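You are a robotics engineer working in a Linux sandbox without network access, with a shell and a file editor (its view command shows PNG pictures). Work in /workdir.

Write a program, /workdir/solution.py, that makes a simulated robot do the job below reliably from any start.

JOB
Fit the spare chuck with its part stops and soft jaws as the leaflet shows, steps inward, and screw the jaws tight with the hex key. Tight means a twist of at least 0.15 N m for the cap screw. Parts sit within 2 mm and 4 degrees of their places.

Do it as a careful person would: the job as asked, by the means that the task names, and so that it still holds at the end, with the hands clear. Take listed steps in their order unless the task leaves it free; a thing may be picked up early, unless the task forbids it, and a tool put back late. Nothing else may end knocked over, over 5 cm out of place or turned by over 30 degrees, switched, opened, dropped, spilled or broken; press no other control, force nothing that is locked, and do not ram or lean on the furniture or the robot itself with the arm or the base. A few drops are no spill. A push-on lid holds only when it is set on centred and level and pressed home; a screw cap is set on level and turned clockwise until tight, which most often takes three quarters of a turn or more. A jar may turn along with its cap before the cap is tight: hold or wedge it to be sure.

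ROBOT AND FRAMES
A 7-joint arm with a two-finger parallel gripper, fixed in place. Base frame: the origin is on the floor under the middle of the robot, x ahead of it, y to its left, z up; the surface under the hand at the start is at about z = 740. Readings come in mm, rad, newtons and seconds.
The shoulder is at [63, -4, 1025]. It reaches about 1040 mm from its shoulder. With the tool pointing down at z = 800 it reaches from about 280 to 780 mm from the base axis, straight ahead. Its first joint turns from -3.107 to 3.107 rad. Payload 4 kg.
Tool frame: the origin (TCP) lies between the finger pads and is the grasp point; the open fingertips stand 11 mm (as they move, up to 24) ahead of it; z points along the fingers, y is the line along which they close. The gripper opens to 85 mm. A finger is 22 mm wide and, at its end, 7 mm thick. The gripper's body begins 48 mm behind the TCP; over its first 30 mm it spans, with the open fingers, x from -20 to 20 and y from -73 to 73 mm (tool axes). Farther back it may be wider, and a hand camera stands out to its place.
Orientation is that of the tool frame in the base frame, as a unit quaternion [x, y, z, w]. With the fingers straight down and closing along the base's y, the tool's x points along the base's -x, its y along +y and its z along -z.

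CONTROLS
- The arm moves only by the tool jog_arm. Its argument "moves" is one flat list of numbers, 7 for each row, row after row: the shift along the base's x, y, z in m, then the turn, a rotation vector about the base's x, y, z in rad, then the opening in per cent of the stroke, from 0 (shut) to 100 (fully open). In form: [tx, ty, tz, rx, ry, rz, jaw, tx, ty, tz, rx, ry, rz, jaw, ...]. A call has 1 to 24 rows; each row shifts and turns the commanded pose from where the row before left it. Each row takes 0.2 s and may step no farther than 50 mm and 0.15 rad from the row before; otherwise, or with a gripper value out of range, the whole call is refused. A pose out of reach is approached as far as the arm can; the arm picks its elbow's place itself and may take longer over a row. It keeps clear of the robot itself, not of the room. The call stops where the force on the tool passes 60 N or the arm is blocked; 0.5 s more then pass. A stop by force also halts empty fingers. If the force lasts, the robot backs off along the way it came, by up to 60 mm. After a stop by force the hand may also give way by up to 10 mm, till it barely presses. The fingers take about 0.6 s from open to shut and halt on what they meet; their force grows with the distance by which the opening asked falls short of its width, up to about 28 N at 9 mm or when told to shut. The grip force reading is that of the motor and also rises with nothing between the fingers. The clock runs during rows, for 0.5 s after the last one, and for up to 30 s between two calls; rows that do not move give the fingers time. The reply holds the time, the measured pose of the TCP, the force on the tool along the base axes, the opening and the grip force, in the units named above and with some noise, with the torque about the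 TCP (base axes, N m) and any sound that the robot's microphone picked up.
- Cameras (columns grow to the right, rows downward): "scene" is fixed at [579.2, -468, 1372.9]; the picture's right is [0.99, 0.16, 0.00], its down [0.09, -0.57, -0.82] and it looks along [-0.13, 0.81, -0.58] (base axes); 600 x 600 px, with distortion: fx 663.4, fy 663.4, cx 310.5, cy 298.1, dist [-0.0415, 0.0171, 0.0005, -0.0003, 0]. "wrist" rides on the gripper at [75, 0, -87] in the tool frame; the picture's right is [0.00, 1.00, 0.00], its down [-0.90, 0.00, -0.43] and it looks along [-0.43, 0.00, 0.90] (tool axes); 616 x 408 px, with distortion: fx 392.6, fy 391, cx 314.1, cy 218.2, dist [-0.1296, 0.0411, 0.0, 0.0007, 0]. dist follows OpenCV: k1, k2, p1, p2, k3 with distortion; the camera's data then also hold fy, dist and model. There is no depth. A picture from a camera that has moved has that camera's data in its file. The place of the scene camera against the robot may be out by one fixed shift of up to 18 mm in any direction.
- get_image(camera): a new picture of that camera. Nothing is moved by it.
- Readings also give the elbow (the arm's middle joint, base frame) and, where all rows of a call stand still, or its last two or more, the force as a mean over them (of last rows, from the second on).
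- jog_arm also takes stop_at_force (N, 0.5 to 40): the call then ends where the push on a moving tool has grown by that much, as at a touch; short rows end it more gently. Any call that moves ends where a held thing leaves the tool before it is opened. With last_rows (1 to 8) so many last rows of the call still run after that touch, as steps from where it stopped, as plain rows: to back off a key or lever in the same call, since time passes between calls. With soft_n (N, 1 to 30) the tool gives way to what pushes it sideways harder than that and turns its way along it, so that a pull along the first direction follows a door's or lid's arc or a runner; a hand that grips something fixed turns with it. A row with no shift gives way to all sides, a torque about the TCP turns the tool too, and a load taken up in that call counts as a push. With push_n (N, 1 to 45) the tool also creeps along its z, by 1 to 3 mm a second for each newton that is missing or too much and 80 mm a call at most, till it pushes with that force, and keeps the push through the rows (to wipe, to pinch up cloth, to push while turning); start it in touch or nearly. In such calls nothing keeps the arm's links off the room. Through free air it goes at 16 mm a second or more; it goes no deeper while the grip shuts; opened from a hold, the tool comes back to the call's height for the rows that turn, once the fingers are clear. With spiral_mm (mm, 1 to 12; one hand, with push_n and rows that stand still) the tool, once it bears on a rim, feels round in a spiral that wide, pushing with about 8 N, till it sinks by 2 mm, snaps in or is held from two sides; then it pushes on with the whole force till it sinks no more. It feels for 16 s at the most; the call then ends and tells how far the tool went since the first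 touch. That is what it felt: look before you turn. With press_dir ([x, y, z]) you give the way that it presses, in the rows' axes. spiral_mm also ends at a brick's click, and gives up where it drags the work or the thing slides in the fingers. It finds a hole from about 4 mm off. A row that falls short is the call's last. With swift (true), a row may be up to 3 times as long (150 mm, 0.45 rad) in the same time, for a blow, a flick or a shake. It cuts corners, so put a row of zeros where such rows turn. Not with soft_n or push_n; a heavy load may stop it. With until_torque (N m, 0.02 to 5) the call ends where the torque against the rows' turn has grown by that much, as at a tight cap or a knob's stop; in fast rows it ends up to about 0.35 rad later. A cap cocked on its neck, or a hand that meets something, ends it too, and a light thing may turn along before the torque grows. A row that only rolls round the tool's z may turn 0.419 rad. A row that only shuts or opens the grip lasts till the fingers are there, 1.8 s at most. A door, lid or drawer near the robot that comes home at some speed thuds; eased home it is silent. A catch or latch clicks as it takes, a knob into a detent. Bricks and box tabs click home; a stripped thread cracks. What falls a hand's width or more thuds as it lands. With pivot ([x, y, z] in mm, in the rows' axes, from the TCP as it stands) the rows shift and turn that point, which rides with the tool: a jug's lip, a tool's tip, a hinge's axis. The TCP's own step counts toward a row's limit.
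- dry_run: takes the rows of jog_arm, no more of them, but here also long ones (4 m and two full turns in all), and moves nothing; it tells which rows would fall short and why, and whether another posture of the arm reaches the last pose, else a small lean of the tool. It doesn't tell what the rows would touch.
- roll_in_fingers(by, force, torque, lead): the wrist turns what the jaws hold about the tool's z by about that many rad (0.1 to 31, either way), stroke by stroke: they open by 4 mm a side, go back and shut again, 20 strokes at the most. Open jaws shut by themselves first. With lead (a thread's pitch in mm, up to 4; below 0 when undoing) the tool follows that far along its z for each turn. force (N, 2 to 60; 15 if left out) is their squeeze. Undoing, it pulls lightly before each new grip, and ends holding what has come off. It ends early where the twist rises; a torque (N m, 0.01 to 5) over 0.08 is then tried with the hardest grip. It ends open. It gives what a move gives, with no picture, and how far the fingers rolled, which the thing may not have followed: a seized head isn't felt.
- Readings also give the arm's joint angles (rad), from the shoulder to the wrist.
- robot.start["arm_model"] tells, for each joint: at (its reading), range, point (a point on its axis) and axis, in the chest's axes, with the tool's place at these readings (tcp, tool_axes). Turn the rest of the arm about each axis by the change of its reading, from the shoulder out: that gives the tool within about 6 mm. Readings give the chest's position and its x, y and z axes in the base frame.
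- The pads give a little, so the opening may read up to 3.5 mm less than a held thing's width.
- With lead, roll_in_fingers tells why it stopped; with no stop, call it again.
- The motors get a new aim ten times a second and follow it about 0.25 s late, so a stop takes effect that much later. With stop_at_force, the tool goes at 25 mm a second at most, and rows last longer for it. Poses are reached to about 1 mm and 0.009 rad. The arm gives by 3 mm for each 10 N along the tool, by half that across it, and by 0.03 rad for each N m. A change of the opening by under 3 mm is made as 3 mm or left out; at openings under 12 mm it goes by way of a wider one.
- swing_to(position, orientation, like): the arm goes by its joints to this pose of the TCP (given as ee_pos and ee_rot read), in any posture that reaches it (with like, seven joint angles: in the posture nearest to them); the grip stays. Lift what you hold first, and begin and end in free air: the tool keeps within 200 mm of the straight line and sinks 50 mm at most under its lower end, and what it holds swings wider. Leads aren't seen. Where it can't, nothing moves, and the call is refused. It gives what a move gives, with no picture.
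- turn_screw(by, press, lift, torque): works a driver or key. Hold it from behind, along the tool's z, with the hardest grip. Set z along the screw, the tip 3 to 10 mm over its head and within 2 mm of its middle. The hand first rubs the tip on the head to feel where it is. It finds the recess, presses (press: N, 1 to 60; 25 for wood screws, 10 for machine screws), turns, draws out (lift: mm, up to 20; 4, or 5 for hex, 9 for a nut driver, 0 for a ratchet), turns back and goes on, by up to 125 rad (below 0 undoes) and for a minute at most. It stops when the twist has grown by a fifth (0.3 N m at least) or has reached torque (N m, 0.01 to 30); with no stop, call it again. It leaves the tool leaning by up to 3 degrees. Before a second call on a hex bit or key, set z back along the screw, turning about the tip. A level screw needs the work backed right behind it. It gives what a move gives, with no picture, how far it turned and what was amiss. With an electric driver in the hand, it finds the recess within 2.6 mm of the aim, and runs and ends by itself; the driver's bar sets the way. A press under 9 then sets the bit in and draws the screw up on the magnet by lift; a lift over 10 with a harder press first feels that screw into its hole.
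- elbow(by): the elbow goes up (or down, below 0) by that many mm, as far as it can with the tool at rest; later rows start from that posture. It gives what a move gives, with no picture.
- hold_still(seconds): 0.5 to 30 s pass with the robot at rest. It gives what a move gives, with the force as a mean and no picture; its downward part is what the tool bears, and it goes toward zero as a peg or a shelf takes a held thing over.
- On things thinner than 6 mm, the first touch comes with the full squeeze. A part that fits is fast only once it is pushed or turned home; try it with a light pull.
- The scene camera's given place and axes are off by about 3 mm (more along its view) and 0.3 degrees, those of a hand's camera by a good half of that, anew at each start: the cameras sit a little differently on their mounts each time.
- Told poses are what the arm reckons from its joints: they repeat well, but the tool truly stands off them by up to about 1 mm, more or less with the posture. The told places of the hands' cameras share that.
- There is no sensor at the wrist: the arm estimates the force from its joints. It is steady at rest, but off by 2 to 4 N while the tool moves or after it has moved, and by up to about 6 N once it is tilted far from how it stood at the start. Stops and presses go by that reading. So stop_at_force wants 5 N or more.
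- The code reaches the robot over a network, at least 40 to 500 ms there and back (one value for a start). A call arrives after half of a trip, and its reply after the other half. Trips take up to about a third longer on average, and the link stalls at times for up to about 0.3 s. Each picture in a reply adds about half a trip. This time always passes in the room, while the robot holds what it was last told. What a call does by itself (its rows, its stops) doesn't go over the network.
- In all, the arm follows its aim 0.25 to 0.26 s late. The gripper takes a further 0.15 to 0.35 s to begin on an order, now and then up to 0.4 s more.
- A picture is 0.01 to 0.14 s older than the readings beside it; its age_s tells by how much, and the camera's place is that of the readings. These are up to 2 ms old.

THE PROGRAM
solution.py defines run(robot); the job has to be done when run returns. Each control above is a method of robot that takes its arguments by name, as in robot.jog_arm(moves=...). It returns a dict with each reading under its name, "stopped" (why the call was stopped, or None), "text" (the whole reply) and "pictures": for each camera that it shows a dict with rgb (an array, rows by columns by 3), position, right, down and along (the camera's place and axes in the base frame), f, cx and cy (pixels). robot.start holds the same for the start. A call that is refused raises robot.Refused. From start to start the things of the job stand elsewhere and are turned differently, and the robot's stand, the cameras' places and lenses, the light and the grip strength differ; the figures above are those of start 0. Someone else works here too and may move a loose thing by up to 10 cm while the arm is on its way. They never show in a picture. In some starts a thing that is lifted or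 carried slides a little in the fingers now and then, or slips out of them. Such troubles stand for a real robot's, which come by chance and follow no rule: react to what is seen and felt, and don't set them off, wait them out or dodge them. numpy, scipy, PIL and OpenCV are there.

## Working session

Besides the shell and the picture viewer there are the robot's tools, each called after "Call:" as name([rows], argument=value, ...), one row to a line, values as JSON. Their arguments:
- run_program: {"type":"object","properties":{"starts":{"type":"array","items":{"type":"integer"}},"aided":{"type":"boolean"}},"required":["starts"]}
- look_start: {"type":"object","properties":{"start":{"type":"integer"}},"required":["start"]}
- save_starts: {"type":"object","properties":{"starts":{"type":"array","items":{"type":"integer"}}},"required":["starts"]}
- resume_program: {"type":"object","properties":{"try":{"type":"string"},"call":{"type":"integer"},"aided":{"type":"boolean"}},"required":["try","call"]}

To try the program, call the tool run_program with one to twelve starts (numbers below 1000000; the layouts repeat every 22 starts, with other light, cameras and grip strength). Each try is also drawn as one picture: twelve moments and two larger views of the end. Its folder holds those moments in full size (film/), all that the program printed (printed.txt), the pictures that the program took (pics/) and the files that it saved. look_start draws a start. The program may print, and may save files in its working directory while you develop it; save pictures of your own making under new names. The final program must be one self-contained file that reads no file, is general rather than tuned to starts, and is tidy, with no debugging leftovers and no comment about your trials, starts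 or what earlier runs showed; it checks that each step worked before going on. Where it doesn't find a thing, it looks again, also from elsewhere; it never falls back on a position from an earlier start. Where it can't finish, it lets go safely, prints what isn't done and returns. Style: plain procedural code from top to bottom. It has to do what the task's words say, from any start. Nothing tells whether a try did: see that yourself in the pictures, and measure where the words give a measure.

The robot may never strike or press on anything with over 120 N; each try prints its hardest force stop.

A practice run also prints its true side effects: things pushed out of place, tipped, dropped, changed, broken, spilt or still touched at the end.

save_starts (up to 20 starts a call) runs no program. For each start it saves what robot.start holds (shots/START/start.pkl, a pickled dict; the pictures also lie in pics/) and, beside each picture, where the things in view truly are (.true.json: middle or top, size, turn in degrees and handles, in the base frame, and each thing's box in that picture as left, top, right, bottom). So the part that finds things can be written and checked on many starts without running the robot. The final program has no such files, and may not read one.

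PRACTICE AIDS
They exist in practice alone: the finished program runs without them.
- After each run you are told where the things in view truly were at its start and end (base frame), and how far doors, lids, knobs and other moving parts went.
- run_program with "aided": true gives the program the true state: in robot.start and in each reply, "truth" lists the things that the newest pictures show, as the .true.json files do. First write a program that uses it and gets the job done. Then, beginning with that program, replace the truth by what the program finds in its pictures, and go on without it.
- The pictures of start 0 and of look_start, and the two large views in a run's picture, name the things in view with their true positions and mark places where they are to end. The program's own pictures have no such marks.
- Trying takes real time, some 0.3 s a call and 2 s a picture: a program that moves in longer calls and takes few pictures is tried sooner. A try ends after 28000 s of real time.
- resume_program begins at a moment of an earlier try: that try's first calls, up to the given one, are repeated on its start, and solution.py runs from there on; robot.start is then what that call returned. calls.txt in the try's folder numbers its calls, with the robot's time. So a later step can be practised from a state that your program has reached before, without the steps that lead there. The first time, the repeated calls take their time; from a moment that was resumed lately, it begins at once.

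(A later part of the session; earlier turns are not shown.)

```bash
cd /workdir; cat dev/p2_vision.py dev/p3_find.py
```

```text
# ---------------------------------------------------------------- pictures

MOUNT = frame([75, 0, -87], np.array([[0, -0.9023, -0.4311], [1, 0, 0], [0, -0.4311, 0.9023]]))
LAYER_SCALE = 4096
# For each colour: the layers in which its outline is sought, with the weights of a rise and a fall outward.
CONTRASTS = {'black': [('grey', 1, 0.8)], 'bright': [('tan', 1, 0), ('grey', 0.3, 0.6)],
             'red': [('unred', 1, 0)], 'blue': [('tan', 1, 0)]}
COLOURS = {'stop': ('black', 'black'), 'screw': ('black', 'black'), 'jaw': ('bright', 'bright'), 'key': ('black', 'red'),
           'key block': ('blue',), 'stop block': ('blue',), 'screw block': ('blue',)}


def project(pic, points, pose=None):
    pose = pic['pose'] if pose is None else pose
    q = (points - pose[:3, 3]) @ pose[:3, :3]
    depth = np.maximum(q[..., 2], 1.0)
    x, y = np.clip(q[..., 0] / depth, -3, 3), np.clip(q[..., 1] / depth, -3, 3)
    k1, k2, p1, p2, k3 = pic['dist']
    r2 = np.minimum(x * x + y * y, 1.5)
    bend = 1 + r2 * (k1 + r2 * (k2 + r2 * k3))
    bent = [x * bend + 2 * p1 * x * y + p2 * (r2 + 2 * x * x), y * bend + p1 * (r2 + 2 * y * y) + 2 * p2 * x * y]
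    return np.stack(bent, -1) * pic['focus'] + pic['centre']


def sample(layer, uv):
    if uv.size == 0:
        return np.zeros(uv.shape[:-1])
    grid = uv.astype(np.float32).reshape(len(uv), -1, 2)
    return cv2.remap(layer, grid, None, cv2.INTER_LINEAR).reshape(uv.shape[:-1]) / np.float32(LAYER_SCALE)


def blur(layer, sigma):
    return cv2.GaussianBlur(layer, (0, 0), sigma)


def paint_hull(layer, uv, value):
    cv2.fillConvexPoly(layer, cv2.convexHull(np.round(uv * 16).astype(np.int32)), value, shift=4)


def develop(shot, trim=np.eye(4), opening=None):
    """A camera's picture with its pose and lens, and colour layers measured against the bare table."""
    u, _, vt = np.linalg.svd(np.c_[shot['right'], shot['down'], shot['along']])
    told = frame(shot['position'], u @ vt)
    pic = {'told': told, 'pose': told @ trim, 'focus': np.array([shot['f'], shot.get('fy', shot['f'])]),
           'centre': np.array([shot['cx'], shot['cy']]), 'dist': shot.get('dist', [0] * 5)}
    rgb = np.asarray(shot['rgb'], np.float32)
    clear = np.zeros(rgb.shape[:2], np.float32)
    clear[3:-3, 3:-3] = 1
    if opening is not None:
        for part in finger_parts(opening):
            paint_hull(clear, project(pic, corners(part), MOUNT @ trim), 0)
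        clear = cv2.erode(clear, np.ones((7, 7)))
    soft = blur(rgb, 0.7)
    logs, light = np.log(soft + 6), np.log(soft.mean(2) + 6)
    warm, rosy = logs[..., 0] - logs[..., 2], logs[..., 0] - logs[..., 1]
    wood = (warm > 0.3) & (warm < 0.9) & (rosy > 0.08) & (rosy < 0.45) & (light > 4)
    usual = [np.median(a[wood]) for a in (light, warm, rosy)] if wood.sum() > 2000 else [4.95, 0.5, 0.22]
    shade, warm, rosy = light - usual[0], warm - usual[1], rosy - usual[2]
    level = np.exp(usual[0])
    cold, dark = ramp(-warm, 0.15, 0.33), ramp(-shade, 0.65, 1.05)
    blue, red = ramp(-warm, 0.8, 1.05), ramp(rosy, 0.25, 0.5)
    plain = (1 - blue) * (1 - red)
    layers = {'open': clear, 'shade': shade, 'warm': warm, 'grey': rgb.mean(2) / level, 'blue': blue, 'red': red,
              'tan': (soft[..., 0] * np.exp(-usual[1]) - soft[..., 2]) / level * 1.5,
              'unred': (soft[..., 1] - soft[..., 0] * np.exp(-usual[2])) / level,
              'wood': (1 - cold) * (1 - dark) * plain * clear,
              'black': np.maximum(cold, dark) * plain * ramp(-shade, -0.1, 0.3) * clear,
              'bright': cold * plain * ramp(shade, -0.7, -0.35),
              'handle': cv2.dilate(blur(red, 1.0), np.ones((3, 3)))}
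    return dict(pic, **{name: (layer * LAYER_SCALE).astype(np.int16) for name, layer in layers.items()})


def trace(pic, contrasts, uv, normals, reach):
    """The steepest step along each normal within reach pixels: its offset and its height."""
    steps = np.arange(-reach - 1, reach + 1.01, 0.5)
    line = uv[:, None] + steps[:, None] * normals[:, None]
    side = (normals @ [[0, 1], [-1, 0]])[:, None]
    rise = 0
    for layer, up, down in contrasts:
        profile = sum(sample(pic[layer], line + k * side) for k in (-1, 0, 1)) / 3
        change = profile[:, 2:] - profile[:, :-2]
        rise = rise + np.maximum(up * change, -down * change)
    k = (rise * (1 - 0.4 * (steps[1:-1] / reach) ** 2))[:, 1:-1].argmax(1) + 1
    before, peak, after = (rise[np.arange(len(k)), k + i] for i in (-1, 0, 1))
    between = np.clip(0.25 * (before - after) / np.minimum(before - 2 * peak + after, -1e-6), -0.5, 0.5)
    return steps[k + 1] + between, peak


def in_sight(pic, points, solid):
    """Which points lie in the picture, with neither a finger nor one of these solids before them."""
    if len(points) == 0:
        return np.zeros(0, bool)
    ways = unit(pic['pose'][:3, 3] - points)[:, None] * np.r_[4:40:4, 40:110:9][:, None] + points[:, None]
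    blocked = distance(solid, ways.reshape(-1, 3)).reshape(len(points), -1).min(1) < 0.8
    return (sample(pic['open'], project(pic, points)) > 0.99) & ~blocked


def outline(pic, thing):
    """For each part, points on the thing's outline (of a box: on its upper face) and their outward normals."""
    hulls = []
    for part in SHAPES[thing['kind']]:
        points = apply(thing['T'], corners(part))
        if part[0] == BOX:
            points = points[np.argsort(points[:, 2])[4:]]
        uv = project(pic, points)
        order = cv2.convexHull(uv.astype(np.float32), clockwise=False, returnPoints=False).ravel()
        sides = np.roll(uv[order], -1, 0) - uv[order]
        hulls.append((points[order], uv[order], np.linalg.norm(sides, axis=1), unit(sides) @ [[0, -1], [1, 0]]))
    found = []
    for i, (points, uv, lengths, normals) in enumerate(hulls):
        ends = np.cumsum(lengths)
        along = np.arange(1.0, ends[-1], max(2.0, ends[-1] / 120))
        k = np.searchsorted(ends, along)
        back = ((ends[k] - along) / lengths[k])[:, None]
        spots = points[k] * back + np.roll(points, -1, 0)[k] * (1 - back)
        keep = np.full(len(spots), True)
        for _, other, _, outward in hulls[:i] + hulls[i + 1:]:
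            keep &= ((project(pic, spots)[:, None] - other) * outward).sum(2).max(1) > 1.0
        found.append((spots[keep], normals[k][keep]))
    return found


def edges(pic, thing, solid, reach):
    """A thing's visible edge points and what the picture shows at them."""
    if thing['kind'] == 'chuck':
        return chuck_marks(pic, thing['T'], solid, reach)
    rows, total = [], 0
    for (points, normals), colour in zip(outline(pic, thing), COLOURS[thing['kind']]):
        seen = in_sight(pic, points, solid)
        if colour != 'red':
            seen &= sample(pic['handle'], project(pic, points)) < 0.5
        points, normals, total = points[seen], normals[seen], total + len(seen)
        uv = project(pic, points)
        offset, rise = trace(pic, CONTRASTS[colour], uv, normals, reach)
        side = np.round(np.arctan2(*normals.T) / (np.pi / 2)).astype(int) % 4
        rows.append((points, normals, uv + offset[:, None] * normals, offset, rise,
                     sample(pic[colour], uv - 2.5 * normals), 1 / np.maximum(np.bincount(side, minlength=4), 6)[side]))
    mark = dict(zip(('points', 'normals', 'uv', 'offset', 'rise', 'filled', 'rarity'), map(np.concatenate, zip(*rows))))
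    return dict(mark, pic=pic, share=len(mark['points']) / max(total, 1))


def edge_misses(mark, points, pose=None):
    good = mark['rise'] > 0.035
    return ((project(mark['pic'], points[good], pose) - mark['uv'][good]) * mark['normals'][good]).sum(1)


def fit(thing, pics, solid, spread, reaches, axes=None):
    """The thing moved onto its edges in the pictures. spread: how far it may shift and turn in the frame axes."""
    axes = frame(middle(thing)) if axes is None else axes
    first, change = thing['T'], np.zeros(6)

    def pose(x):
        return axes @ frame(x[:3], rot(x[3:])) @ inverse(axes) @ first

    for reach in reaches:
        marks = [edges(pic, thing, solid, reach) for pic in pics]
        undo = inverse(thing['T'])

        def misses(x):
            return np.concatenate([edge_misses(mark, apply(pose(x) @ undo, mark['points'])) for mark in marks])

        change = adjust(misses, np.array(spread) + 1e-6, max(reach / 5, 0.5), change)
        thing = dict(thing, T=pose(change))
    return thing


def agreement(thing, pics, solid, even=False):
    """How well the pictures show the thing there (0 to 1), and how many whole views of it they add up to.
    With even, a short end counts as much as a long side."""
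    marks = [edges(pic, thing, solid, 3) for pic in pics]
    offset, rise, filled = (np.concatenate([m[name] for m in marks]) for name in ('offset', 'rise', 'filled'))
    if len(offset) == 0:
        return 0.0, 0.0
    hits = ramp(rise, 0.02, 0.06) * ramp(-np.abs(offset), -2.0, -0.8)
    hit = np.average(hits, weights=np.concatenate([m['rarity'] for m in marks]) if even else None)
    return float(hit * ramp(filled.mean(), 0.2, 0.75)), sum(mark['share'] for mark in marks)


# ---------------------------------------------------------------- the chuck and the hand camera

def plan_grid(pic, area, z):
    """Where the cells of a level map at height z lie in the picture. area: x0, y0, cell size, columns, rows."""
    x0, y0, cell, columns, rows = area
    x, y = np.meshgrid(*[start + cell * np.arange(n, dtype=np.float32) for start, n in ((x0, columns), (y0, rows))])
    points = np.dstack([x, y, np.full(x.shape, z)]).astype(np.float32)
    return project(pic, points, pic['pose'].astype(np.float32)).astype(np.float32)


def peaks(score_at, turns, area, least, radius, most):
    """The best local maxima over the maps that score_at gives for these turns, as (score, x, y, turn)."""
    x0, y0, cell, columns, rows = area
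    best, which = np.zeros((2, rows, columns), np.float32)
    for turn in turns:
        score = score_at(turn)
        which[score > best] = turn
        best = np.maximum(best, score)
    top = (best >= cv2.dilate(best, np.ones((2 * int(radius / cell) + 1,) * 2))) & (best > least)
    return sorted(((best[j, i], x0 + i * cell, y0 + j * cell, float(which[j, i])) for j, i in np.argwhere(top)),
                  reverse=True)[:most]


def chuck_guesses(pic, z):
    """Poses at which the picture shows something like a bright face with three dark bars, the best first."""
    area = (-600.0, -1000.0, 2.5, 680, 800)
    uv = plan_grid(pic, area, z)
    seen = sample(pic['open'], uv) > 0.99
    if not seen.any():
        return []
    view = sample(pic['shade'], uv)
    view[~seen] = view[seen].mean()
    x, y = np.meshgrid(*[np.arange(-31, 32) * 2.5] * 2)
    ring = ((np.hypot(x, y) < 74) & (np.hypot(x, y) > 20)).astype(np.float32)
    ring /= ring.sum()
    contrast = np.sqrt(np.maximum(cv2.filter2D(view ** 2, -1, ring) - cv2.filter2D(view, -1, ring) ** 2, 0) + 0.01)

    def score_at(turn):
        face = np.ones(x.shape)
        for a in turn + np.arange(3) * 2 * np.pi / 3:
            u, w = x * np.cos(a) + y * np.sin(a), np.abs(y * np.cos(a) - x * np.sin(a))
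            face[((u > 26) & (w < 14.5)) | (np.hypot(u + 35, w) < 5)] = 0
            face[((u > 27) & (u < 44) & (w < 4)) | ((u > 66) & (w < 14))] = 0.6
        face -= (face * ring).sum()
        return cv2.filter2D(view, -1, face * ring / np.sqrt((face ** 2 * ring).sum())) / contrast * seen

    return [frame([px, py, z], rot_z(turn))
            for _, px, py, turn in peaks(score_at, np.radians(np.arange(0, 120, 6)), area, 0.35, 75, 4)]


def straight(a, b, outward, count, sign):
    """Edge model rows: point, direction along, direction outward, and whether outside is brighter."""
    share = (np.arange(count)[:, None] + 0.5) / count
    rest = np.r_[unit(np.subtract(b, a, dtype=float)), outward, sign]
    return np.c_[np.array(a) * (1 - share) + np.array(b) * share, np.tile(rest, (count, 1))]


def rectangle(x0, x1, y, z, counts, sign):
    return np.vstack([straight([x0 + 1.5, s * y, z], [x1 - 1.5, s * y, z], [0, s, 0], counts[0], sign) for s in (1, -1)]
                     + [straight([x, 1.5 - y, z], [x, y - 1.5, z], [s, 0, 0], counts[1], sign)
                        for x, s in ((x0, -1), (x1, 1))])


def arc(x, radius, z, turns, sign):
    out = np.c_[np.cos(turns), np.sin(turns), 0 * turns]
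    return np.c_[out * radius + [x, 0, z], np.cross(UP, out), out, np.full(len(turns), sign)]


def chuck_edges():
    master = rectangle(26, 79, 15, 5.06, (16, 8), 1)
    third = np.vstack([arc(0, 80.1, -1.2, np.radians(np.linspace(20, 100, 24)), -1),
                       arc(-35.06, 5.26, -0.5, np.arange(12) * np.pi / 6, 1), master[master[:, 0] < 66],
                       rectangle(27.4, 43.75, 3.73, 8.5, (7, 3), -1), rectangle(66.4, 73.85, 13.8, 8.5, (3, 12), -1)])
    return np.vstack([np.c_[third[:, :9] @ np.kron(np.eye(3), T[:3, :3].T), third[:, 9]] for T in THIRDS])


def open_finger_edges():
    x, tip, y, outer = 9.6, 9.6, 41.9, 50.2
    return np.vstack([row for s in (1, -1) for row in (
        straight([-8, s * y, tip], [8, s * y, tip], [0, 0, 1], 10, 1),
        straight([-x, s * y, tip - 3], [-x, s * y, tip - 25], [-1, 0, 0], 12, 1),
        straight([x, s * (y + 1.5), tip], [x, s * (outer - 1.5), tip], [0, 0, 1], 5, 1),
        straight([x, s * outer, tip - 2], [x, s * outer, tip - 9], [0, s, 0], 5, 1))])


def model_marks(pic, model, T, reach, pose=None):
    """What the picture shows at the rows of an edge model that stands at T."""
    points = apply(T, model[:, :3])
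    uv = project(pic, points, pose)
    along, outward = (project(pic, points + 0.2 * model[:, k:k + 3] @ T[:3, :3].T, pose) - uv for k in (3, 6))
    normals = unit(along) @ [[0, 1], [-1, 0]]
    normals *= np.sign((normals * outward).sum(1) * model[:, 9])[:, None]
    offset, rise = trace(pic, [('grey', 1, 0)], uv, normals, reach)
    return {'pic': pic, 'points': points, 'normals': normals, 'uv': uv + offset[:, None] * normals,
            'offset': offset, 'rise': rise, 'filled': np.ones(len(uv)), 'share': min(len(uv) / 100, 1)}


def chuck_marks(pic, chuck, solid, reach):
    """The chuck's edges whose side walls are hidden from the camera, and the rims of its holes."""
    model = chuck_edges()
    away = ((apply(inverse(chuck), pic['pose'][:3, 3]) - model[:, :3]) * model[:, 6:9]).sum(1) < 0
    usable = (away | (model[:, 2] == -0.5)) & in_sight(pic, apply(chuck, model[:, :3]), solid)
    return model_marks(pic, model[usable], chuck, reach)


def calibrate(chuck, trim, pics, reaches):
    """The chuck's pose and the hand camera's offset on its mount that best suit these pictures,
    which were taken with the fingers wide open."""
    for reach in reaches:
        for pic in pics:
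            pic['pose'] = pic['told'] @ trim
        faces = [chuck_marks(pic, chuck, solids([]), reach) for pic in pics]
        fingers = [model_marks(pic, open_finger_edges(), np.eye(4), max(reach, 4), MOUNT @ trim) for pic in pics]
        start = np.r_[0, 0, 0, 0, trim[:3, 3], rot_vector(trim[:3, :3])]

        def poses(x):
            return chuck @ frame(x[:3], rot_z(x[3])), frame(x[4:7], rot(x[7:]))

        def misses(x):
            T, offset = poses(x)
            motion = T @ inverse(chuck)
            return np.concatenate([edge_misses(m, apply(motion, m['points']), m['pic']['told'] @ offset) for m in faces]
                                  + [edge_misses(m, m['points'], MOUNT @ offset) for m in fingers])

        chuck, trim = poses(adjust(misses, [20, 20, 10, 0.1] + [1.5] * 3 + [0.002] * 3, max(reach / 4, 0.6), start))
    for pic in pics:
        pic['pose'] = pic['told'] @ trim
    return chuck, trim


def chuck_agreement(pic, chuck):
    mark = chuck_marks(pic, chuck, solids([]), 3)
    return ((mark['rise'] > 0.05) & (np.abs(mark['offset']) < 1.2)).sum() / max(len(mark['rise']), 100)


def square_to_plate(chuck, pics):
    """The chuck's pose turned by thirds so that its y runs through the lugs of its black plate."""
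    spots = [(x, y, -49) for x in (-76, 76) for y in (-76, 76)] + [(x, y, -52) for x in (-8, 8) for y in (-102, 102)]

    def blackness(T):
        return sum(sample(pic['black'], project(pic, apply(T, spots))).sum() for pic in pics)

    return max((chuck @ third for third in THIRDS), key=blackness)


# ---------------------------------------------------------------- finding the things on the table

LYING = {'stop': rot_y(np.pi / 2), 'screw': rot_y(np.radians(85.0)), 'key': rot_y(np.radians(86.5)) @ rot_z(np.pi / 2)}
ON_SIDE = rot([np.pi / 2, 0, 0])
# How each kind may rest: its turn, and the heights above the table of what it may rest on.
RESTS = {
    'key block': [(np.eye(3), [0])], 'stop block': [(np.eye(3), [0])], 'screw block': [(np.eye(3), [0])],
    'key': [(np.eye(3), [6])],
    'jaw': [(np.eye(3), [0, 12])],
    'stop': [(np.eye(3), [0, 9, 12]), (LYING['stop'], [0, 12])],
    'screw': [(np.eye(3), [0, 6, 12]), (LYING['screw'], [0, 12])],
}
BLOCKS = ['key block', 'stop block', 'screw block']
COUNTS = {'key block': 1, 'stop block': 1, 'screw block': 1, 'key': 1, 'jaw': 3, 'stop': 3, 'screw': 3}


def resting(kind, turn, spot):
    """A thing turned so, with its middle over the spot and its lowest point at the spot's height."""
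    points = all_corners(kind) @ turn.T
    centre = (points.min(0) + points.max(0)) / 2
    return {'kind': kind, 'T': frame(spot - [centre[0], centre[1], points[:, 2].min()], turn)}


def area_round(points, margin, cell):
    low, high = np.min(points, 0)[:2] - margin, np.max(points, 0)[:2] + margin
    return (low[0], low[1], cell) + tuple(int(n) + 1 for n in (high - low) / cell)


def edge_field(layers, floor):
    """Edge directions as doubled angles (complex), with a length near 1 on any clear edge."""
    slopes = [cv2.Scharr(a, -1, 1, 0) / 32 + 1j * cv2.Scharr(a, -1, 0, 1) / 32 for a in layers]
    return sum(g * g for g in slopes) / (sum(np.abs(g) ** 2 for g in slopes) + floor ** 2)


def plan_maps(pics, area, z, filling, known):
    """Edges and filling of the level plane at height z as the pictures show them on average."""
    field, filled, count = 0, 0, 0
    for pic in pics:
        clear = pic['open'].copy()
        for thing in known:
            for part in SHAPES[thing['kind']]:
                points = apply(thing['T'], corners(part))
                if points[:, 2].max() > z + 2 and thing['kind'] != 'leaflet':
                    paint_hull(clear, project(pic, np.maximum(points, [-np.inf, -np.inf, z])), 0)
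        uv = plan_grid(pic, area, z)
        seen = (sample(clear, uv) > 0.99).astype(np.float32)
        field = field + seen * edge_field([sample(pic['shade'], uv), 1.3 * sample(pic['warm'], uv)], 0.05)
        filled, count = filled + seen * sample(pic[filling], uv), count + seen
    return field / np.maximum(count, 1.3), filled / np.maximum(count, 1.3)


def stencil(thing, cell, size):
    """A thing seen from straight above, on a small map centred on the origin."""
    mask = np.zeros((4 * size, 4 * size), np.float32)
    for part in SHAPES[thing['kind']]:
        paint_hull(mask, apply(thing['T'], corners(part))[:, :2] * 4 / cell + 2 * size - 0.5, 1)
    return cv2.resize(mask, (size, size), interpolation=cv2.INTER_AREA)


def guesses(kind, turn, floor, pics, area, known):
    """Poses at which the pictures show something with the top view of this kind, resting so."""
    points = apply(resting(kind, turn, floor * UP)['T'], all_corners(kind))
    lying = kind in LYING and abs(turn[2, 2]) < 0.5
    field, filled = plan_maps(pics, area, points[:, 2].mean() if lying else points[:, 2].max(), COLOURS[kind][-1], known)
    size = 2 * int(np.hypot(*points[:, :2].T).max() / area[2]) + 7

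    def score_at(yaw):
        mask = stencil(resting(kind, rot_z(yaw) @ turn, floor * UP), area[2], size)
        rim = edge_field([blur(mask, 0.7)], 0.3)
        edged = cv2.filter2D(field.real, -1, rim.real) + cv2.filter2D(field.imag, -1, rim.imag)
        return np.maximum(edged, 0) / np.abs(rim).sum() * cv2.filter2D(filled, -1, mask / mask.sum())

    yaws = np.arange(36 if lying else 1 if kind in ('stop', 'screw') else 18) * np.pi / 18
    return [resting(kind, rot_z(yaw + flip) @ turn, np.array([x, y, floor]))
            for _, x, y, yaw in peaks(score_at, yaws, area, 0.13, 8, 2 * COUNTS[kind] + 2)
            for flip in ([0, np.pi] if kind == 'jaw' else [0])]


def clash(thing, solid):
    """How deep a thing reaches into the solids, leaving out the half that may stand in a hole."""
    points = np.vstack([skin(part, 6) for part in SHAPES[thing['kind']]])
    upper = points[points[:, 2] > points[:, 2].max() / 2]
    core = [upper.mean(0), SHAPES[thing['kind']][-1][1:4]]
    return max(-distance(solid, apply(thing['T'], upper)).min(), 5 - distance(solid, apply(thing['T'], core)).min())


def on_table(job, points, margin=0.0):
    return all(cv2.pointPolygonTest(job['table'], (float(p[0]), float(p[1])), True) > margin
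               for p in np.reshape(points, (-1, 3)))


def find(job, pics, kinds, area, known, rests=RESTS):
    """The things of these kinds that the pictures show in the area, besides the known ones."""
    solid = solids(known)
    seen = []
    for kind in kinds:
        for turn, floors in rests[kind]:
            for floor in floors:
                for thing in guesses(kind, turn, job['top'] + floor, pics, area, known):
                    foot = middle(thing) * FLAT + (job['top'] + floor) * UP
                    borne = floor == 0 or kind == 'key' or distance(solid, foot[None])[0] < 6
                    if not borne or not on_table(job, foot) or clash(thing, solid) > 6:
                        continue
                    tilt = 0.03 if kind == 'key' else 0
                    thing = fit(thing, pics, solid, [4, 4, 0, tilt, tilt, 0.15], (6, 4, 3))
                    score, views = agreement(thing, pics, solid)
                    seen.append(dict(thing, score=score * min(1.0, 0.4 + 0.4 * views)))
    found = []
    for thing in sorted(seen, key=lambda t: -t['score']):
        count = sum(other['kind'] == thing['kind'] for other in known + found)
        if thing['score'] > 0.45 and count < COUNTS[thing['kind']] and clash(thing, solids(known + found)) < 2.5:
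            found.append(thing)
    return found


def table_outline(pics, chuck, top):
    """The outline of the wooden top that the chuck stands on, as far as the pictures show it."""
    area = x0, y0, cell, _, _ = area_round([chuck[:3, 3]], 800, 5.0)
    grids = [(pic, plan_grid(pic, area, top)) for pic in pics]
    wood = sum(sample(pic['wood'], uv) for pic, uv in grids)
    wood /= np.maximum(sum(sample(pic['open'], uv) for pic, uv in grids), 0.9)
    solid = cv2.morphologyEx((wood > 0.6).astype(np.uint8), cv2.MORPH_OPEN, np.ones((5, 5)))
    _, labels = cv2.connectedComponents(solid)
    middle_cell = int(800 / cell)
    near = labels[middle_cell - 40:middle_cell + 40, middle_cell - 40:middle_cell + 40]
    cells = np.argwhere(np.isin(labels, near[near > 0]))[:, ::-1]
    return cv2.convexHull((cells * cell + [x0, y0]).astype(np.float32))


def find_leaflet(pics, chuck, top):
    """A list with the leaflet's board, which leans back from a straight lower edge behind the chuck."""
    area = area_round([apply(chuck, [230, 0, 0])], 500, 4.0)
    grids = [(pic, plan_grid(pic, area, top)) for pic in pics]
    wood = np.max([sample(pic['wood'], uv) for pic, uv in grids], 0)
    board = np.max([sample(pic['open'], uv) for pic, uv in grids], 0) * (1 - 2 * wood)
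    x, y = np.meshgrid(*[np.arange(-65, 66) * 4.0] * 2)

    def score_at(yaw):
        u, w = x * np.cos(yaw) + y * np.sin(yaw), np.abs(y * np.cos(yaw) - x * np.sin(yaw))
        band = ((np.abs(u) < 20) & (w < 240)) * np.where((u > 0) & (w < 210), 1.0, -1.0)
        score = np.minimum(*[cv2.filter2D(board, -1, band * side / side.sum()) for side in (band > 0, band < 0)])
        return (score + cv2.filter2D(board, -1, band / np.abs(band).sum())) / 2

    yaws = bearing(chuck[:3, 0]) + np.radians(np.arange(-30, 31, 2))
    poses = [frame([px, py, top], rot_z(yaw) @ rot_y(0.52)) for _, px, py, yaw in peaks(score_at, yaws, area, 0.3, 60, 6)]
    return [{'kind': 'leaflet', 'T': T} for T in poses if 80 < apply(inverse(chuck), T[:3, 3])[0] < 380][:1]


def chuck_things(chuck):
    return [{'kind': 'chuck', 'T': chuck}] + [{'kind': 'master jaw', 'T': chuck @ third} for third in THIRDS]


def find_all(job, pics, known, points, margin):
    """All loose things within the margin of these points: the large ones first, as they hide the small ones."""
    found = []
    for kinds, cell in ((BLOCKS, 3.0), (['key', 'jaw'], 2.0), (['stop', 'screw'], 1.5)):
        found += find(job, pics, kinds, area_round(points, margin, cell), known + found)
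    return found
```

```bash
cd /workdir; cat dev/p3_tumble.py dev/p4_arm.py dev/p5_survey.py
```

```text
# ---------------------------------------------------------------- finding a thing that has tumbled

# The 24 ways to turn a box onto a face, and the rounds of the search: poses kept, tries for each, blur, step.
FACES = np.array(sorted(Rotation.create_group('O').as_matrix(), key=np.trace, reverse=True))
ROUNDS = [(400, 12, 2.2, 3.0), (100, 25, 1.3, 2.0), (30, 50, 0.7, 1.2), (14, 60, 0.7, 0.6)]


@lru_cache(maxsize=None)
def wire_model(kind):
    """Rows along a kind's edges, about its middle: a point, the stretch of edge that it stands for,
    the normals of the two faces there, and for a rod's sides the offset across the line of sight."""
    rows = []
    for part, other in zip(SHAPES[kind], SHAPES[kind][::-1]):
        centre, half, own = np.array(part[1:4]), np.array(part[4:]), []
        for along, a, b in [np.roll(np.eye(3), k, 0) for k in ([1] if part[0] == ROD else range(3))]:
            count = int(half @ along / 4.5) + 1
            stretch = 2 * along * half / count
            for p in centre + stretch * (np.arange(count)[:, None] - (count - 1) / 2):
                if part[0] == ROD:
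                    own += [np.r_[p, stretch, a, -a, s * half[0]] for s in (1, -1)]
                else:
                    own += [np.r_[p + half * (s * a + t * b), stretch, s * a, t * b, 0] for s in (1, -1) for t in (1, -1)]
        if part[0] == ROD:
            own += [np.r_[centre + half * (out + s * UP), np.cross(UP, out) * half * np.pi / 3, out, s * UP, 0]
                    for s in (1, -1) for out in map(heading, np.arange(6) * np.pi / 3)]
        rows += [row for row in own if max(np.abs(row[:3] - other[1:4]) - other[4:]) > 0.1]
    return (np.array(rows) - np.r_[centre_of(kind), np.zeros(10)]).astype(np.float32)


def relief(job, area):
    """A map of how high the known things stand, with the recess in the middle of the chuck."""
    x0, y0, cell, columns, rows = area
    heights = np.full((rows, columns), job['top'], np.float32)
    hulls = [apply(thing['T'], corners(part)) for thing in job['things'] for part in SHAPES[thing['kind']]
             if thing['kind'] not in ('leaflet', 'wall')]
    for points in sorted(hulls, key=lambda points: points[:, 2].max()) + [apply(job['chuck']['T'], corners(RECESS))]:
        paint_hull(heights, (points[:, :2] - (x0, y0)) / cell, points[:, 2].max())
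    return cv2.erode(heights, np.ones((3, 3)))


def cells(layer, area, spots):
    """A map's values at these spots, which are given as x + iy."""
    x0, y0, cell, columns, rows = area
    i = np.clip((spots.real - x0) / cell + 0.5, 0, columns - 1).astype(np.int32)
    return layer.take(i + columns * np.clip((spots.imag - y0) / cell + 0.5, 0, rows - 1).astype(np.int32))


def hovering(kind, turns, places, heights, area):
    """How far a thing stays above the relief, for many poses of its middle at once."""
    hull = np.vstack([skin(part, 14) for part in SHAPES[kind]]) - centre_of(kind)
    points = turns.astype(np.float32) @ hull.T.astype(np.float32) + places[:, :, None].astype(np.float32)
    return (points[:, 2] - cells(heights, area, points[:, 0] + 1j * points[:, 1])).min(1)


def edge_views(pics, area, z, softness):
    """For each picture: the camera's place, and its blurred edge directions on a level map at height z."""
    views = []
    for pic in pics:
        uv = plan_grid(pic, area, z)
        field = edge_field([sample(pic['shade'], uv), 0.7 * sample(pic['warm'], uv)], 0.025)
        field *= sample(pic['open'], uv) > 0.99
        real, imag = (blur(a, softness) - 0.7 * blur(a, 2.5 * softness + 1) for a in (field.real, field.imag))
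        views.append({'eye': pic['pose'][:3, 3].astype(np.float32), 'area': area, 'z': np.float32(z),
                      'field': ((real + 1j * imag) * np.hypot(1, softness / 1.3)).astype(np.complex64)})
    return views


def wire_scores(kind, turns, places, views):
    """How well a thing's edges agree with the views, for many poses of its middle at once."""
    model, R, total = wire_model(kind).T, turns.astype(np.float32), 0
    for view in views:
        eye = view['eye']
        ray = places.astype(np.float32) - eye
        slope, drop = ((ray[:, 0] + 1j * ray[:, 1]) / ray[:, 2])[:, None], view['z'] - eye[2]
        onto_map = (R[:, 0] + 1j * R[:, 1] - slope * R[:, 2]) * (drop / ray[:, 2:])
        back = -np.einsum('nij,ni->nj', R, ray)
        side = (onto_map[:, 0] * back[:, 1] - onto_map[:, 1] * back[:, 0]) / (np.hypot(back[:, 0], back[:, 1]) + 1e-3)
        offset = (onto_map @ model[:3] + side[:, None] * model[12]) * (1 / (1 + R[:, 2] / ray[:, 2:] @ model[:3]))
        found = cells(view['field'], view['area'], np.complex64(eye[0] + 1j * eye[1]) + slope * drop + offset)
        stretch = onto_map @ model[3:6]
        length, shown = np.abs(stretch) + 1e-3, np.maximum(back @ model[6:9], back @ model[9:12]) >= 0
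        total -= (shown * (found * (stretch * stretch).conj()).real / length).sum(1) / (shown * length).sum(1)
    return total / len(views)


def tumbles(job, kind, pics, spot, margin):
    """Poses near the spot, in any turn, that suit the pictures: many are tried, and the best of them refined."""
    random, area, count = job['random'], area_round([spot], margin + 70, 1.0), 2000
    heights, views = relief(job, area), edge_views(pics, area, spot[2], ROUNDS[0][2])
    batches = []
    for _ in range(int(margin ** 2 / 70) + 20):
        tilts = random.normal(size=(count, 3)) * FLAT * random.choice([0.03, 0.2, 0.5], (count, 1))
        turns = Rotation.from_rotvec(UP * random.uniform(-np.pi, np.pi, (count, 1))) * Rotation.from_rotvec(tilts)
        turns = turns.as_matrix() @ FACES[random.integers(24, size=count)]
        places = spot + random.uniform(-margin, margin, (count, 3))
        places[:, 2] -= hovering(kind, turns, places, heights, area) + random.choice([0, 0, 0, 4], count)
        scores = wire_scores(kind, turns, places, views)
        best = np.argsort(-scores)[:100]
        batches.append((turns[best], places[best], scores[best]))
    turns, places, scores = map(np.concatenate, zip(*batches))
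    for keep, tries, softness, step in ROUNDS:
        best = np.argsort(-scores)
        first = np.unique(np.round(np.c_[places / 10, turns[:, :, 2]][best]), axis=0, return_index=True)[1]
        best, views = best[np.sort(first)[:keep]], edge_views(pics, area, spot[2], softness)
        turns, places, count = turns[best], places[best], len(best) * tries
        for _ in range(4):
            changed = np.arange(count) % tries > 0
            moves = random.normal(size=(count, 6)) * random.uniform(0.2, 1, (count, 1)) * step * changed[:, None]
            flips = FACES[random.integers(24, size=count) * (random.random(count) < 0.15) * changed]
            turns = Rotation.from_rotvec(moves[:, 3:] / 17).as_matrix() @ np.repeat(turns, tries, 0) @ flips
            places = np.repeat(places, tries, 0) + moves[:, :3]
            scores = wire_scores(kind, turns, places, views)
            scores -= 0.15 * ramp(np.abs(hovering(kind, turns, places, heights, area) + 2), 5, 15)
            best = scores.reshape(-1, tries).argmax(1) + np.arange(0, count, tries)
            turns, places, scores = turns[best], places[best], scores[best]
    return [{'kind': kind, 'T': frame(p, R) @ frame(-centre_of(kind))} for p, R in zip(places, turns)]


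def flipped(thing):
    """The thing turned end for end and, a jaw, rolled onto its other sides."""
    about = frame(centre_of(thing['kind']))
    turns = [R for R in FACES if abs(R[0, 0]) > 0.5] if thing['kind'] == 'jaw' else [np.eye(3), rot_y(np.pi)]
    return [dict(thing, T=thing['T'] @ about @ frame(0, R) @ inverse(about)) for R in turns]


def ranked(job, things, pics):
    """These guesses fitted to the pictures and scored, the best first. A thing that is truly there scores near 1."""
    solid, found = obstacles(job), []
    for thing in things:
        thing = fit(thing, pics, solid, [1.5, 1.5, 1.5, 0.06, 0.06, 0.06], (5, 3, 3))
        (score, views), spot = agreement(thing, pics, solid), middle(thing)
        wires = wire_scores(thing['kind'], thing['T'][None, :3, :3], spot[None],
                            edge_views(pics, area_round([spot], 75, 1.0), spot[2], 0.7))[0]
        if clash(thing, solids([other for other in job['things'] if other is not job['chuck']])) < 4.5:
            found.append(dict(thing, score=wires + 0.6 * score * min(views, 1)))
    return sorted(found, key=lambda thing: -thing['score'])


# ---------------------------------------------------------------- the arm's reach and room

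SHOULDER = np.array([60.0, 0.0, 1025.0])
UPPER_ARM, FOREARM, HAND = 420.9, 314.4, 309.5
MAST = np.array([-56.0, 165.0])
REACH, FULL_OPENING = 729.0, 85.0


def tool_at(q):
    upper = rot_z(q[0]) @ rot_y(q[1])
    fore = upper @ rot_z(-q[2]) @ rot_y(q[3])
    hand = fore @ rot_z(-q[4]) @ rot_y(q[5]) @ rot_z(np.pi - q[6])
    return frame(SHOULDER + upper @ [0, -11.8, UPPER_ARM] + fore @ [0, 12.8, FOREARM] + HAND * hand[:, 2], hand)


def span(T):
    """How far the wrist is from the shoulder."""
    return np.linalg.norm(backed(T, HAND)[:3, 3] - SHOULDER)


def outward(point):
    return bearing(point - SHOULDER)


def posture(T, near=None):
    """The easiest elbow-up joint angles for this tool pose, as (cost, angles); the cost is inf out of reach."""
    wrist, length = backed(T, HAND)[:3, 3] - SHOULDER, span(T)
    best = (np.inf, None)
    if not 270 < length < REACH:
        return best
    q4 = np.arccos((length ** 2 - UPPER_ARM ** 2 - FOREARM ** 2) / (2 * UPPER_ARM * FOREARM))
    along = wrist / length
    above = unit(UP - along * along[2])
    beside = np.array([-along[1], along[0], 0]) / np.hypot(along[0], along[1])
    lift = np.arcsin(FOREARM * np.sin(q4) / length)
    for swivel in (0, -0.25, 0.25, -0.5, 0.5, -0.8, 0.8):
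        cost = abs(swivel) + max(length - 695, 0) / 25 + max(380 - length, 0) / 50
        if cost >= best[0]:
            break
        upper = along * np.cos(lift) + np.sin(lift) * (above * np.cos(swivel) + beside * np.sin(swivel))
        q1, q2 = bearing(upper), np.arccos(upper[2])
        if upper[:2] @ along[:2] < 0:
            q1, q2 = wrap(q1 + np.pi), -q2
        A = rot_z(q1) @ rot_y(q2)
        q3 = -bearing(A.T @ (wrist - UPPER_ARM * upper))
        M = (A @ rot_z(-q3) @ rot_y(q4)).T @ T[:3, :3] @ rot_z(np.pi)
        q5, q6, q7 = -bearing(M[:, 2]), np.arccos(np.clip(M[2, 2], -1, 1)), -np.arctan2(M[2, 1], -M[2, 0])
        if abs(q5) > np.pi / 2:
            q5, q6, q7 = wrap(q5 + np.pi), -q6, wrap(q7 + np.pi)
        q = np.array([q1, q2, q3, q4, q5, q6, q7])
        elbow = UPPER_ARM * upper
        links = SHOULDER + np.vstack([np.linspace(0 * elbow, elbow, 8), np.linspace(elbow, wrist, 8)])
        if abs(q6) > 1.95 or abs(q7) > 2.85 or np.linalg.norm(links[:, :2] - MAST, axis=1).min() < 114:
            continue
        cost += 3 * max(0.35 - abs(q6), 0) + 2 * max(abs(q7) - 2.5, 0) + 0.3 * max(abs(q3) - 0.6, 0)
        cost += 0 if near is None else 0.7 * np.abs(q - near).max()
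        if cost < best[0]:
            best = (cost, q)
    return best


@lru_cache(maxsize=None)
def hand_skin(opening):
    return np.vstack([skin(part, 4 if part[4] < 12 else 6) for part in finger_parts(opening)]
                     + [skin(part, 12) for part in HAND_BODY])


def load_skin(kind, grip):
    return apply(grip, np.vstack([skin(part, 5) for part in SHAPES[kind]]))


def room(job, solid, T, points, boldness=1.0):
    """How far these points of a tool at T are from the solids, or from the table, which counts as boldness lower."""
    points = apply(T, points)
    height = points[:, 2].min() - job['top']
    return min(distance(solid, points).min(), height + boldness if height > 0.3 else 0.0)


def obstacles(job, but=None):
    return solids([thing for thing in job['things'] if thing is not but and thing is not job['held']])


def forget(job, thing):
    job['things'] = [other for other in job['things'] if other is not thing]


# ---------------------------------------------------------------- moving

def tool_pose(job):
    return frame(job['reading']['ee_pos'], Rotation.from_quat(job['reading']['ee_rot']).as_matrix())


def order(job, control, **arguments):
    """Give the robot one order, keep its reading and make sure that what it held is still in its fingers."""
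    reading = job['reading'] = getattr(job['robot'], control)(**arguments)
    held = job['held']
    if held is not None:
        held['T'] = tool_pose(job) @ held['grip']
        if abs(reading['gripper_width'] - held['width']) > 3.5:
            job['held'] = None
            forget(job, held)
            raise RuntimeError(f"the {held['kind']} slipped")
    return reading['stopped']


def follow(job, path, **options):
    """Jog through these poses, one a row, and keep track of the pose that the arm aims at. Tells why it stopped."""
    jaw = 100 * job['opening'] / FULL_OPENING
    for first in range(0, len(path), 24):
        poses = [job['aim']] + path[first:first + 24]
        rows = [np.r_[(b[:3, 3] - a[:3, 3]) / 1000, turn_between(a, b), jaw] for a, b in zip(poses, poses[1:])]
        job['aim'] = poses[-1]
        stopped = order(job, 'jog_arm', moves=np.ravel(rows).tolist(), **options)
        if stopped:
            here, passed = tool_pose(job), [T for a, b in zip(poses, poses[1:]) for T in line(a, b, 0.2, 0.005)]
            job['aim'] = min(passed, key=lambda T: apart_in_space(T, here) + 100 * np.linalg.norm(turn_between(T, here)))
            return stopped
    return None


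def line(a, b, step, turn_step=0.1):
    """Poses in even steps from a to b."""
    shift, turn = b[:3, 3] - a[:3, 3], turn_between(a, b)
    count = int(max(np.linalg.norm(shift) / step, np.linalg.norm(turn) / turn_step)) + 1
    return [frame(a[:3, 3] + k / count * shift, rot(k / count * turn) @ a[:3, :3]) for k in range(1, count + 1)]


def jog(job, goal, step=20.0):
    """Move the tool in a straight line through free air."""
    for _ in range(2):
        stopped = follow(job, line(job['aim'], goal, step) + [goal])
        miss = apart_in_space(tool_pose(job), goal)
        if stopped and miss > 8:
            job['aim'] = tool_pose(job)
            raise RuntimeError(f'the arm stopped: {stopped}')
        if miss < 1.8:
            return
        job['aim'] = tool_pose(job)


def feel(job, goal, force=7.0, step=3.0):
    """Move the tool slowly toward the goal until it touches something. Returns how far short it stays."""
    follow(job, line(job['aim'], goal, step) + [goal], stop_at_force=force)
    return apart_in_space(tool_pose(job), goal)


def set_fingers(job, opening):
    if opening != job['opening']:
        job['opening'] = opening
        follow(job, [job['aim']])


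def raised(q, rise):
    """A posture like q with the tool higher, and nearer to the robot where the reach asks for that."""
    T = tool_at(q)
    for pull in range(0, 200, 25):
        higher = posture(shifted(T, rise * UP - pull * heading(outward(T[:3, 3]))), q)[1]
        if higher is not None:
            return higher
    return q


def between(a, b, step):
    return list(np.linspace(a, b, int(np.abs(b - a).max() / step) + 2)[1:])


def route(job, end):
    """Postures that lead from the present one to end with the hand and its load clear of everything."""
    start, held, solid = np.array(job['reading']['joint angles']), job['held'], obstacles(job)
    points = hand_skin(round(job['reading']['gripper_width']))[::2]
    if held is not None:
        points = np.vstack([points, load_skin(held['kind'], held['grip'])])
    needed = min(22, *[room(job, solid, tool_at(q), points) - 2 for q in (start, end)])
    routes = []
    for rise in (0, 40, 90, 160, 240):
        stations = [start, raised(start, rise), raised(end, rise), end] if rise else [start, end]
        path = [q for a, b in zip(stations, stations[1:]) for q in between(a, b, 0.04)]
        routes.append((min(room(job, solid, tool_at(q), points) for q in path), stations))
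        if routes[-1][0] >= needed:
            break
    gap, stations = max(routes, key=lambda r: r[0])
    if gap < min(needed, 5):
        raise RuntimeError('no clear way for the hand')
    return stations


def swings(stations, most_tilt):
    """The route cut into short swings."""
    for a, b in zip(stations, stations[1:]):
        downs = np.array([tool_at(q)[2, :3] for q in np.linspace(a, b, 15)])
        tilt = np.linalg.norm(np.diff(downs, axis=0), axis=1).sum()
        yield from np.linspace(a, b, int(max(tilt / most_tilt, abs(b[0] - a[0]) / 0.8)) + 2)[1:]


def travel(job, goal):
    """Take the hand through free air to a pose that is itself in free air."""
    end = posture(goal)[1]
    if end is None:
        raise RuntimeError('out of reach')
    path = list(swings(route(job, end), 0.33 if job['held'] else 1.2))
    for q in path:
        T = goal if q is path[-1] else tool_at(q)
        before, job['aim'] = job['aim'], T
        try:
            if order(job, 'swing_to', position=T[:3, 3].tolist(), like=q.tolist(),
                     orientation=Rotation.from_matrix(T[:3, :3]).as_quat().tolist()):
                job['aim'] = tool_pose(job)
        except job['robot'].Refused:
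            job['aim'] = before
        if job['aim'] is not T:
            jog(job, T, 30)


# ---------------------------------------------------------------- looking round

CAMERA_LEAN = np.arcsin(0.4311)
TABLE_HEIGHT = 740.0


def look(job):
    """A picture from the hand's camera, taken at rest."""
    order(job, 'hold_still', seconds=0.5)
    shot = job['robot'].get_image(camera='wrist')['pictures']['wrist']
    return develop(shot, job['trim'], job['reading']['gripper_width'])


def look_at(job, target, away, yaw, slant=0.0):
    """A list with a picture of the target, taken as nearly as can be from that far away with its top toward yaw
    and its axis slanted that way from straight down; an empty one if the hand cannot get there."""
    options, solid = [], obstacles(job)
    for more in (0, -0.2, 0.2, -0.45, 0.45, 0.7):
        for turn in yaw + np.array([0, -0.5, 0.5, -1, 1, wrap(outward(target) - yaw)]):
            R = hand_axes(turn, CAMERA_LEAN + slant + more)
            T = frame(target - R @ (away * MOUNT[:3, 2] + MOUNT[:3, 3]), R)
            options.append((posture(T)[0] + 3 * abs(more) + abs(turn - yaw), T))
    for cost, T in sorted(options, key=lambda option: option[0]):
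        if cost < np.inf and room(job, solid, T, hand_skin(FULL_OPENING)) > 30:
            travel(job, T)
            return [look(job)]
    return []


def locate_chuck(job):
    """The chuck's rough pose: suggested by the scene camera or sought all round, and confirmed from above."""
    face = job['top'] + CHUCK_HEIGHT
    scene = develop(job['robot'].start['pictures']['scene'])
    spots = [T[:3, 3] for T in chuck_guesses(scene, face) if 250 < np.linalg.norm((T[:3, 3] - SHOULDER)[:2]) < 800]
    spots += [SHOULDER * FLAT + 540 * heading(a) + face * UP for a in (0, 0.6, 1.2, -0.6, -1.2, 0.3, 0.9, -0.3, -0.9)]
    for spot in spots:
        slant = np.arctan(max(np.linalg.norm((spot - SHOULDER)[:2]) - 480, 0) / 380)
        for pic in look_at(job, spot, 380 / np.cos(slant), outward(spot), slant):
            for guess in chuck_guesses(pic, face)[:2]:
                chuck, _ = calibrate(guess, job['trim'], [pic], (8, 5, 3))
                if chuck_agreement(pic, chuck) > 0.55:
                    pics = [pic] + look_at(job, chuck[:3, 3], 330, outward(chuck[:3, 3]))
                    return square_to_plate(calibrate(chuck, job['trim'], pics, (6, 4, 3))[0], pics)
    raise RuntimeError('the chuck was not found')


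def sweep(job, chuck, depths, sides):
    """Pictures from above a grid of spots that is laid out in the chuck's frame."""
    spots = [apply(chuck, [x, y, -CHUCK_HEIGHT]) for k, x in enumerate(depths) for y in sides[::(-1) ** k]]
    return [pic for spot in spots for pic in look_at(job, spot, 360, bearing(chuck[:3, 0]))]


def survey(job):
    """Find the chuck, calibrate the hand's camera on it, and find the table, the leaflet and all loose things."""
    set_fingers(job, FULL_OPENING)
    chuck = locate_chuck(job)
    pics = sweep(job, chuck, (85, -120), (420, 210, 0, -210, -420))
    job['things'] = find_leaflet(pics, chuck, job['top']) + chuck_things(chuck)
    views = [(260, 0, 0), (200, 1, 0), (220, 2, -CAMERA_LEAN), (220, 0, -CAMERA_LEAN), (220, -2, -CAMERA_LEAN)]
    close = [pic for away, turn, slant in views
             for pic in look_at(job, chuck[:3, 3], away, outward(chuck[:3, 3]) + turn, slant)]
    chuck, job['trim'] = calibrate(chuck, job['trim'], close + pics, (8, 6, 4, 2, 2))
    job['top'] = chuck[2, 3] - CHUCK_HEIGHT
    job['table'] = table_outline(pics, chuck, job['top'])
    job['things'] = chuck_things(chuck) + find_leaflet(pics, chuck, job['top'])
    job['chuck'] = job['things'][0]
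    job['things'] += find_all(job, pics + close[:1], job['things'], job['table'][:, 0], 0)
    depths = [((job['table'][:, 0] - chuck[:2, 3]) @ chuck[:2, 0]).max() - 40, 260]
    depths += [apply(inverse(chuck), middle(thing))[0] + 110 for thing in job['things'] if thing['kind'] in COUNTS]
    job['things'].append({'kind': 'wall', 'T': chuck @ frame([max(depths), 0, -CHUCK_HEIGHT])})
```

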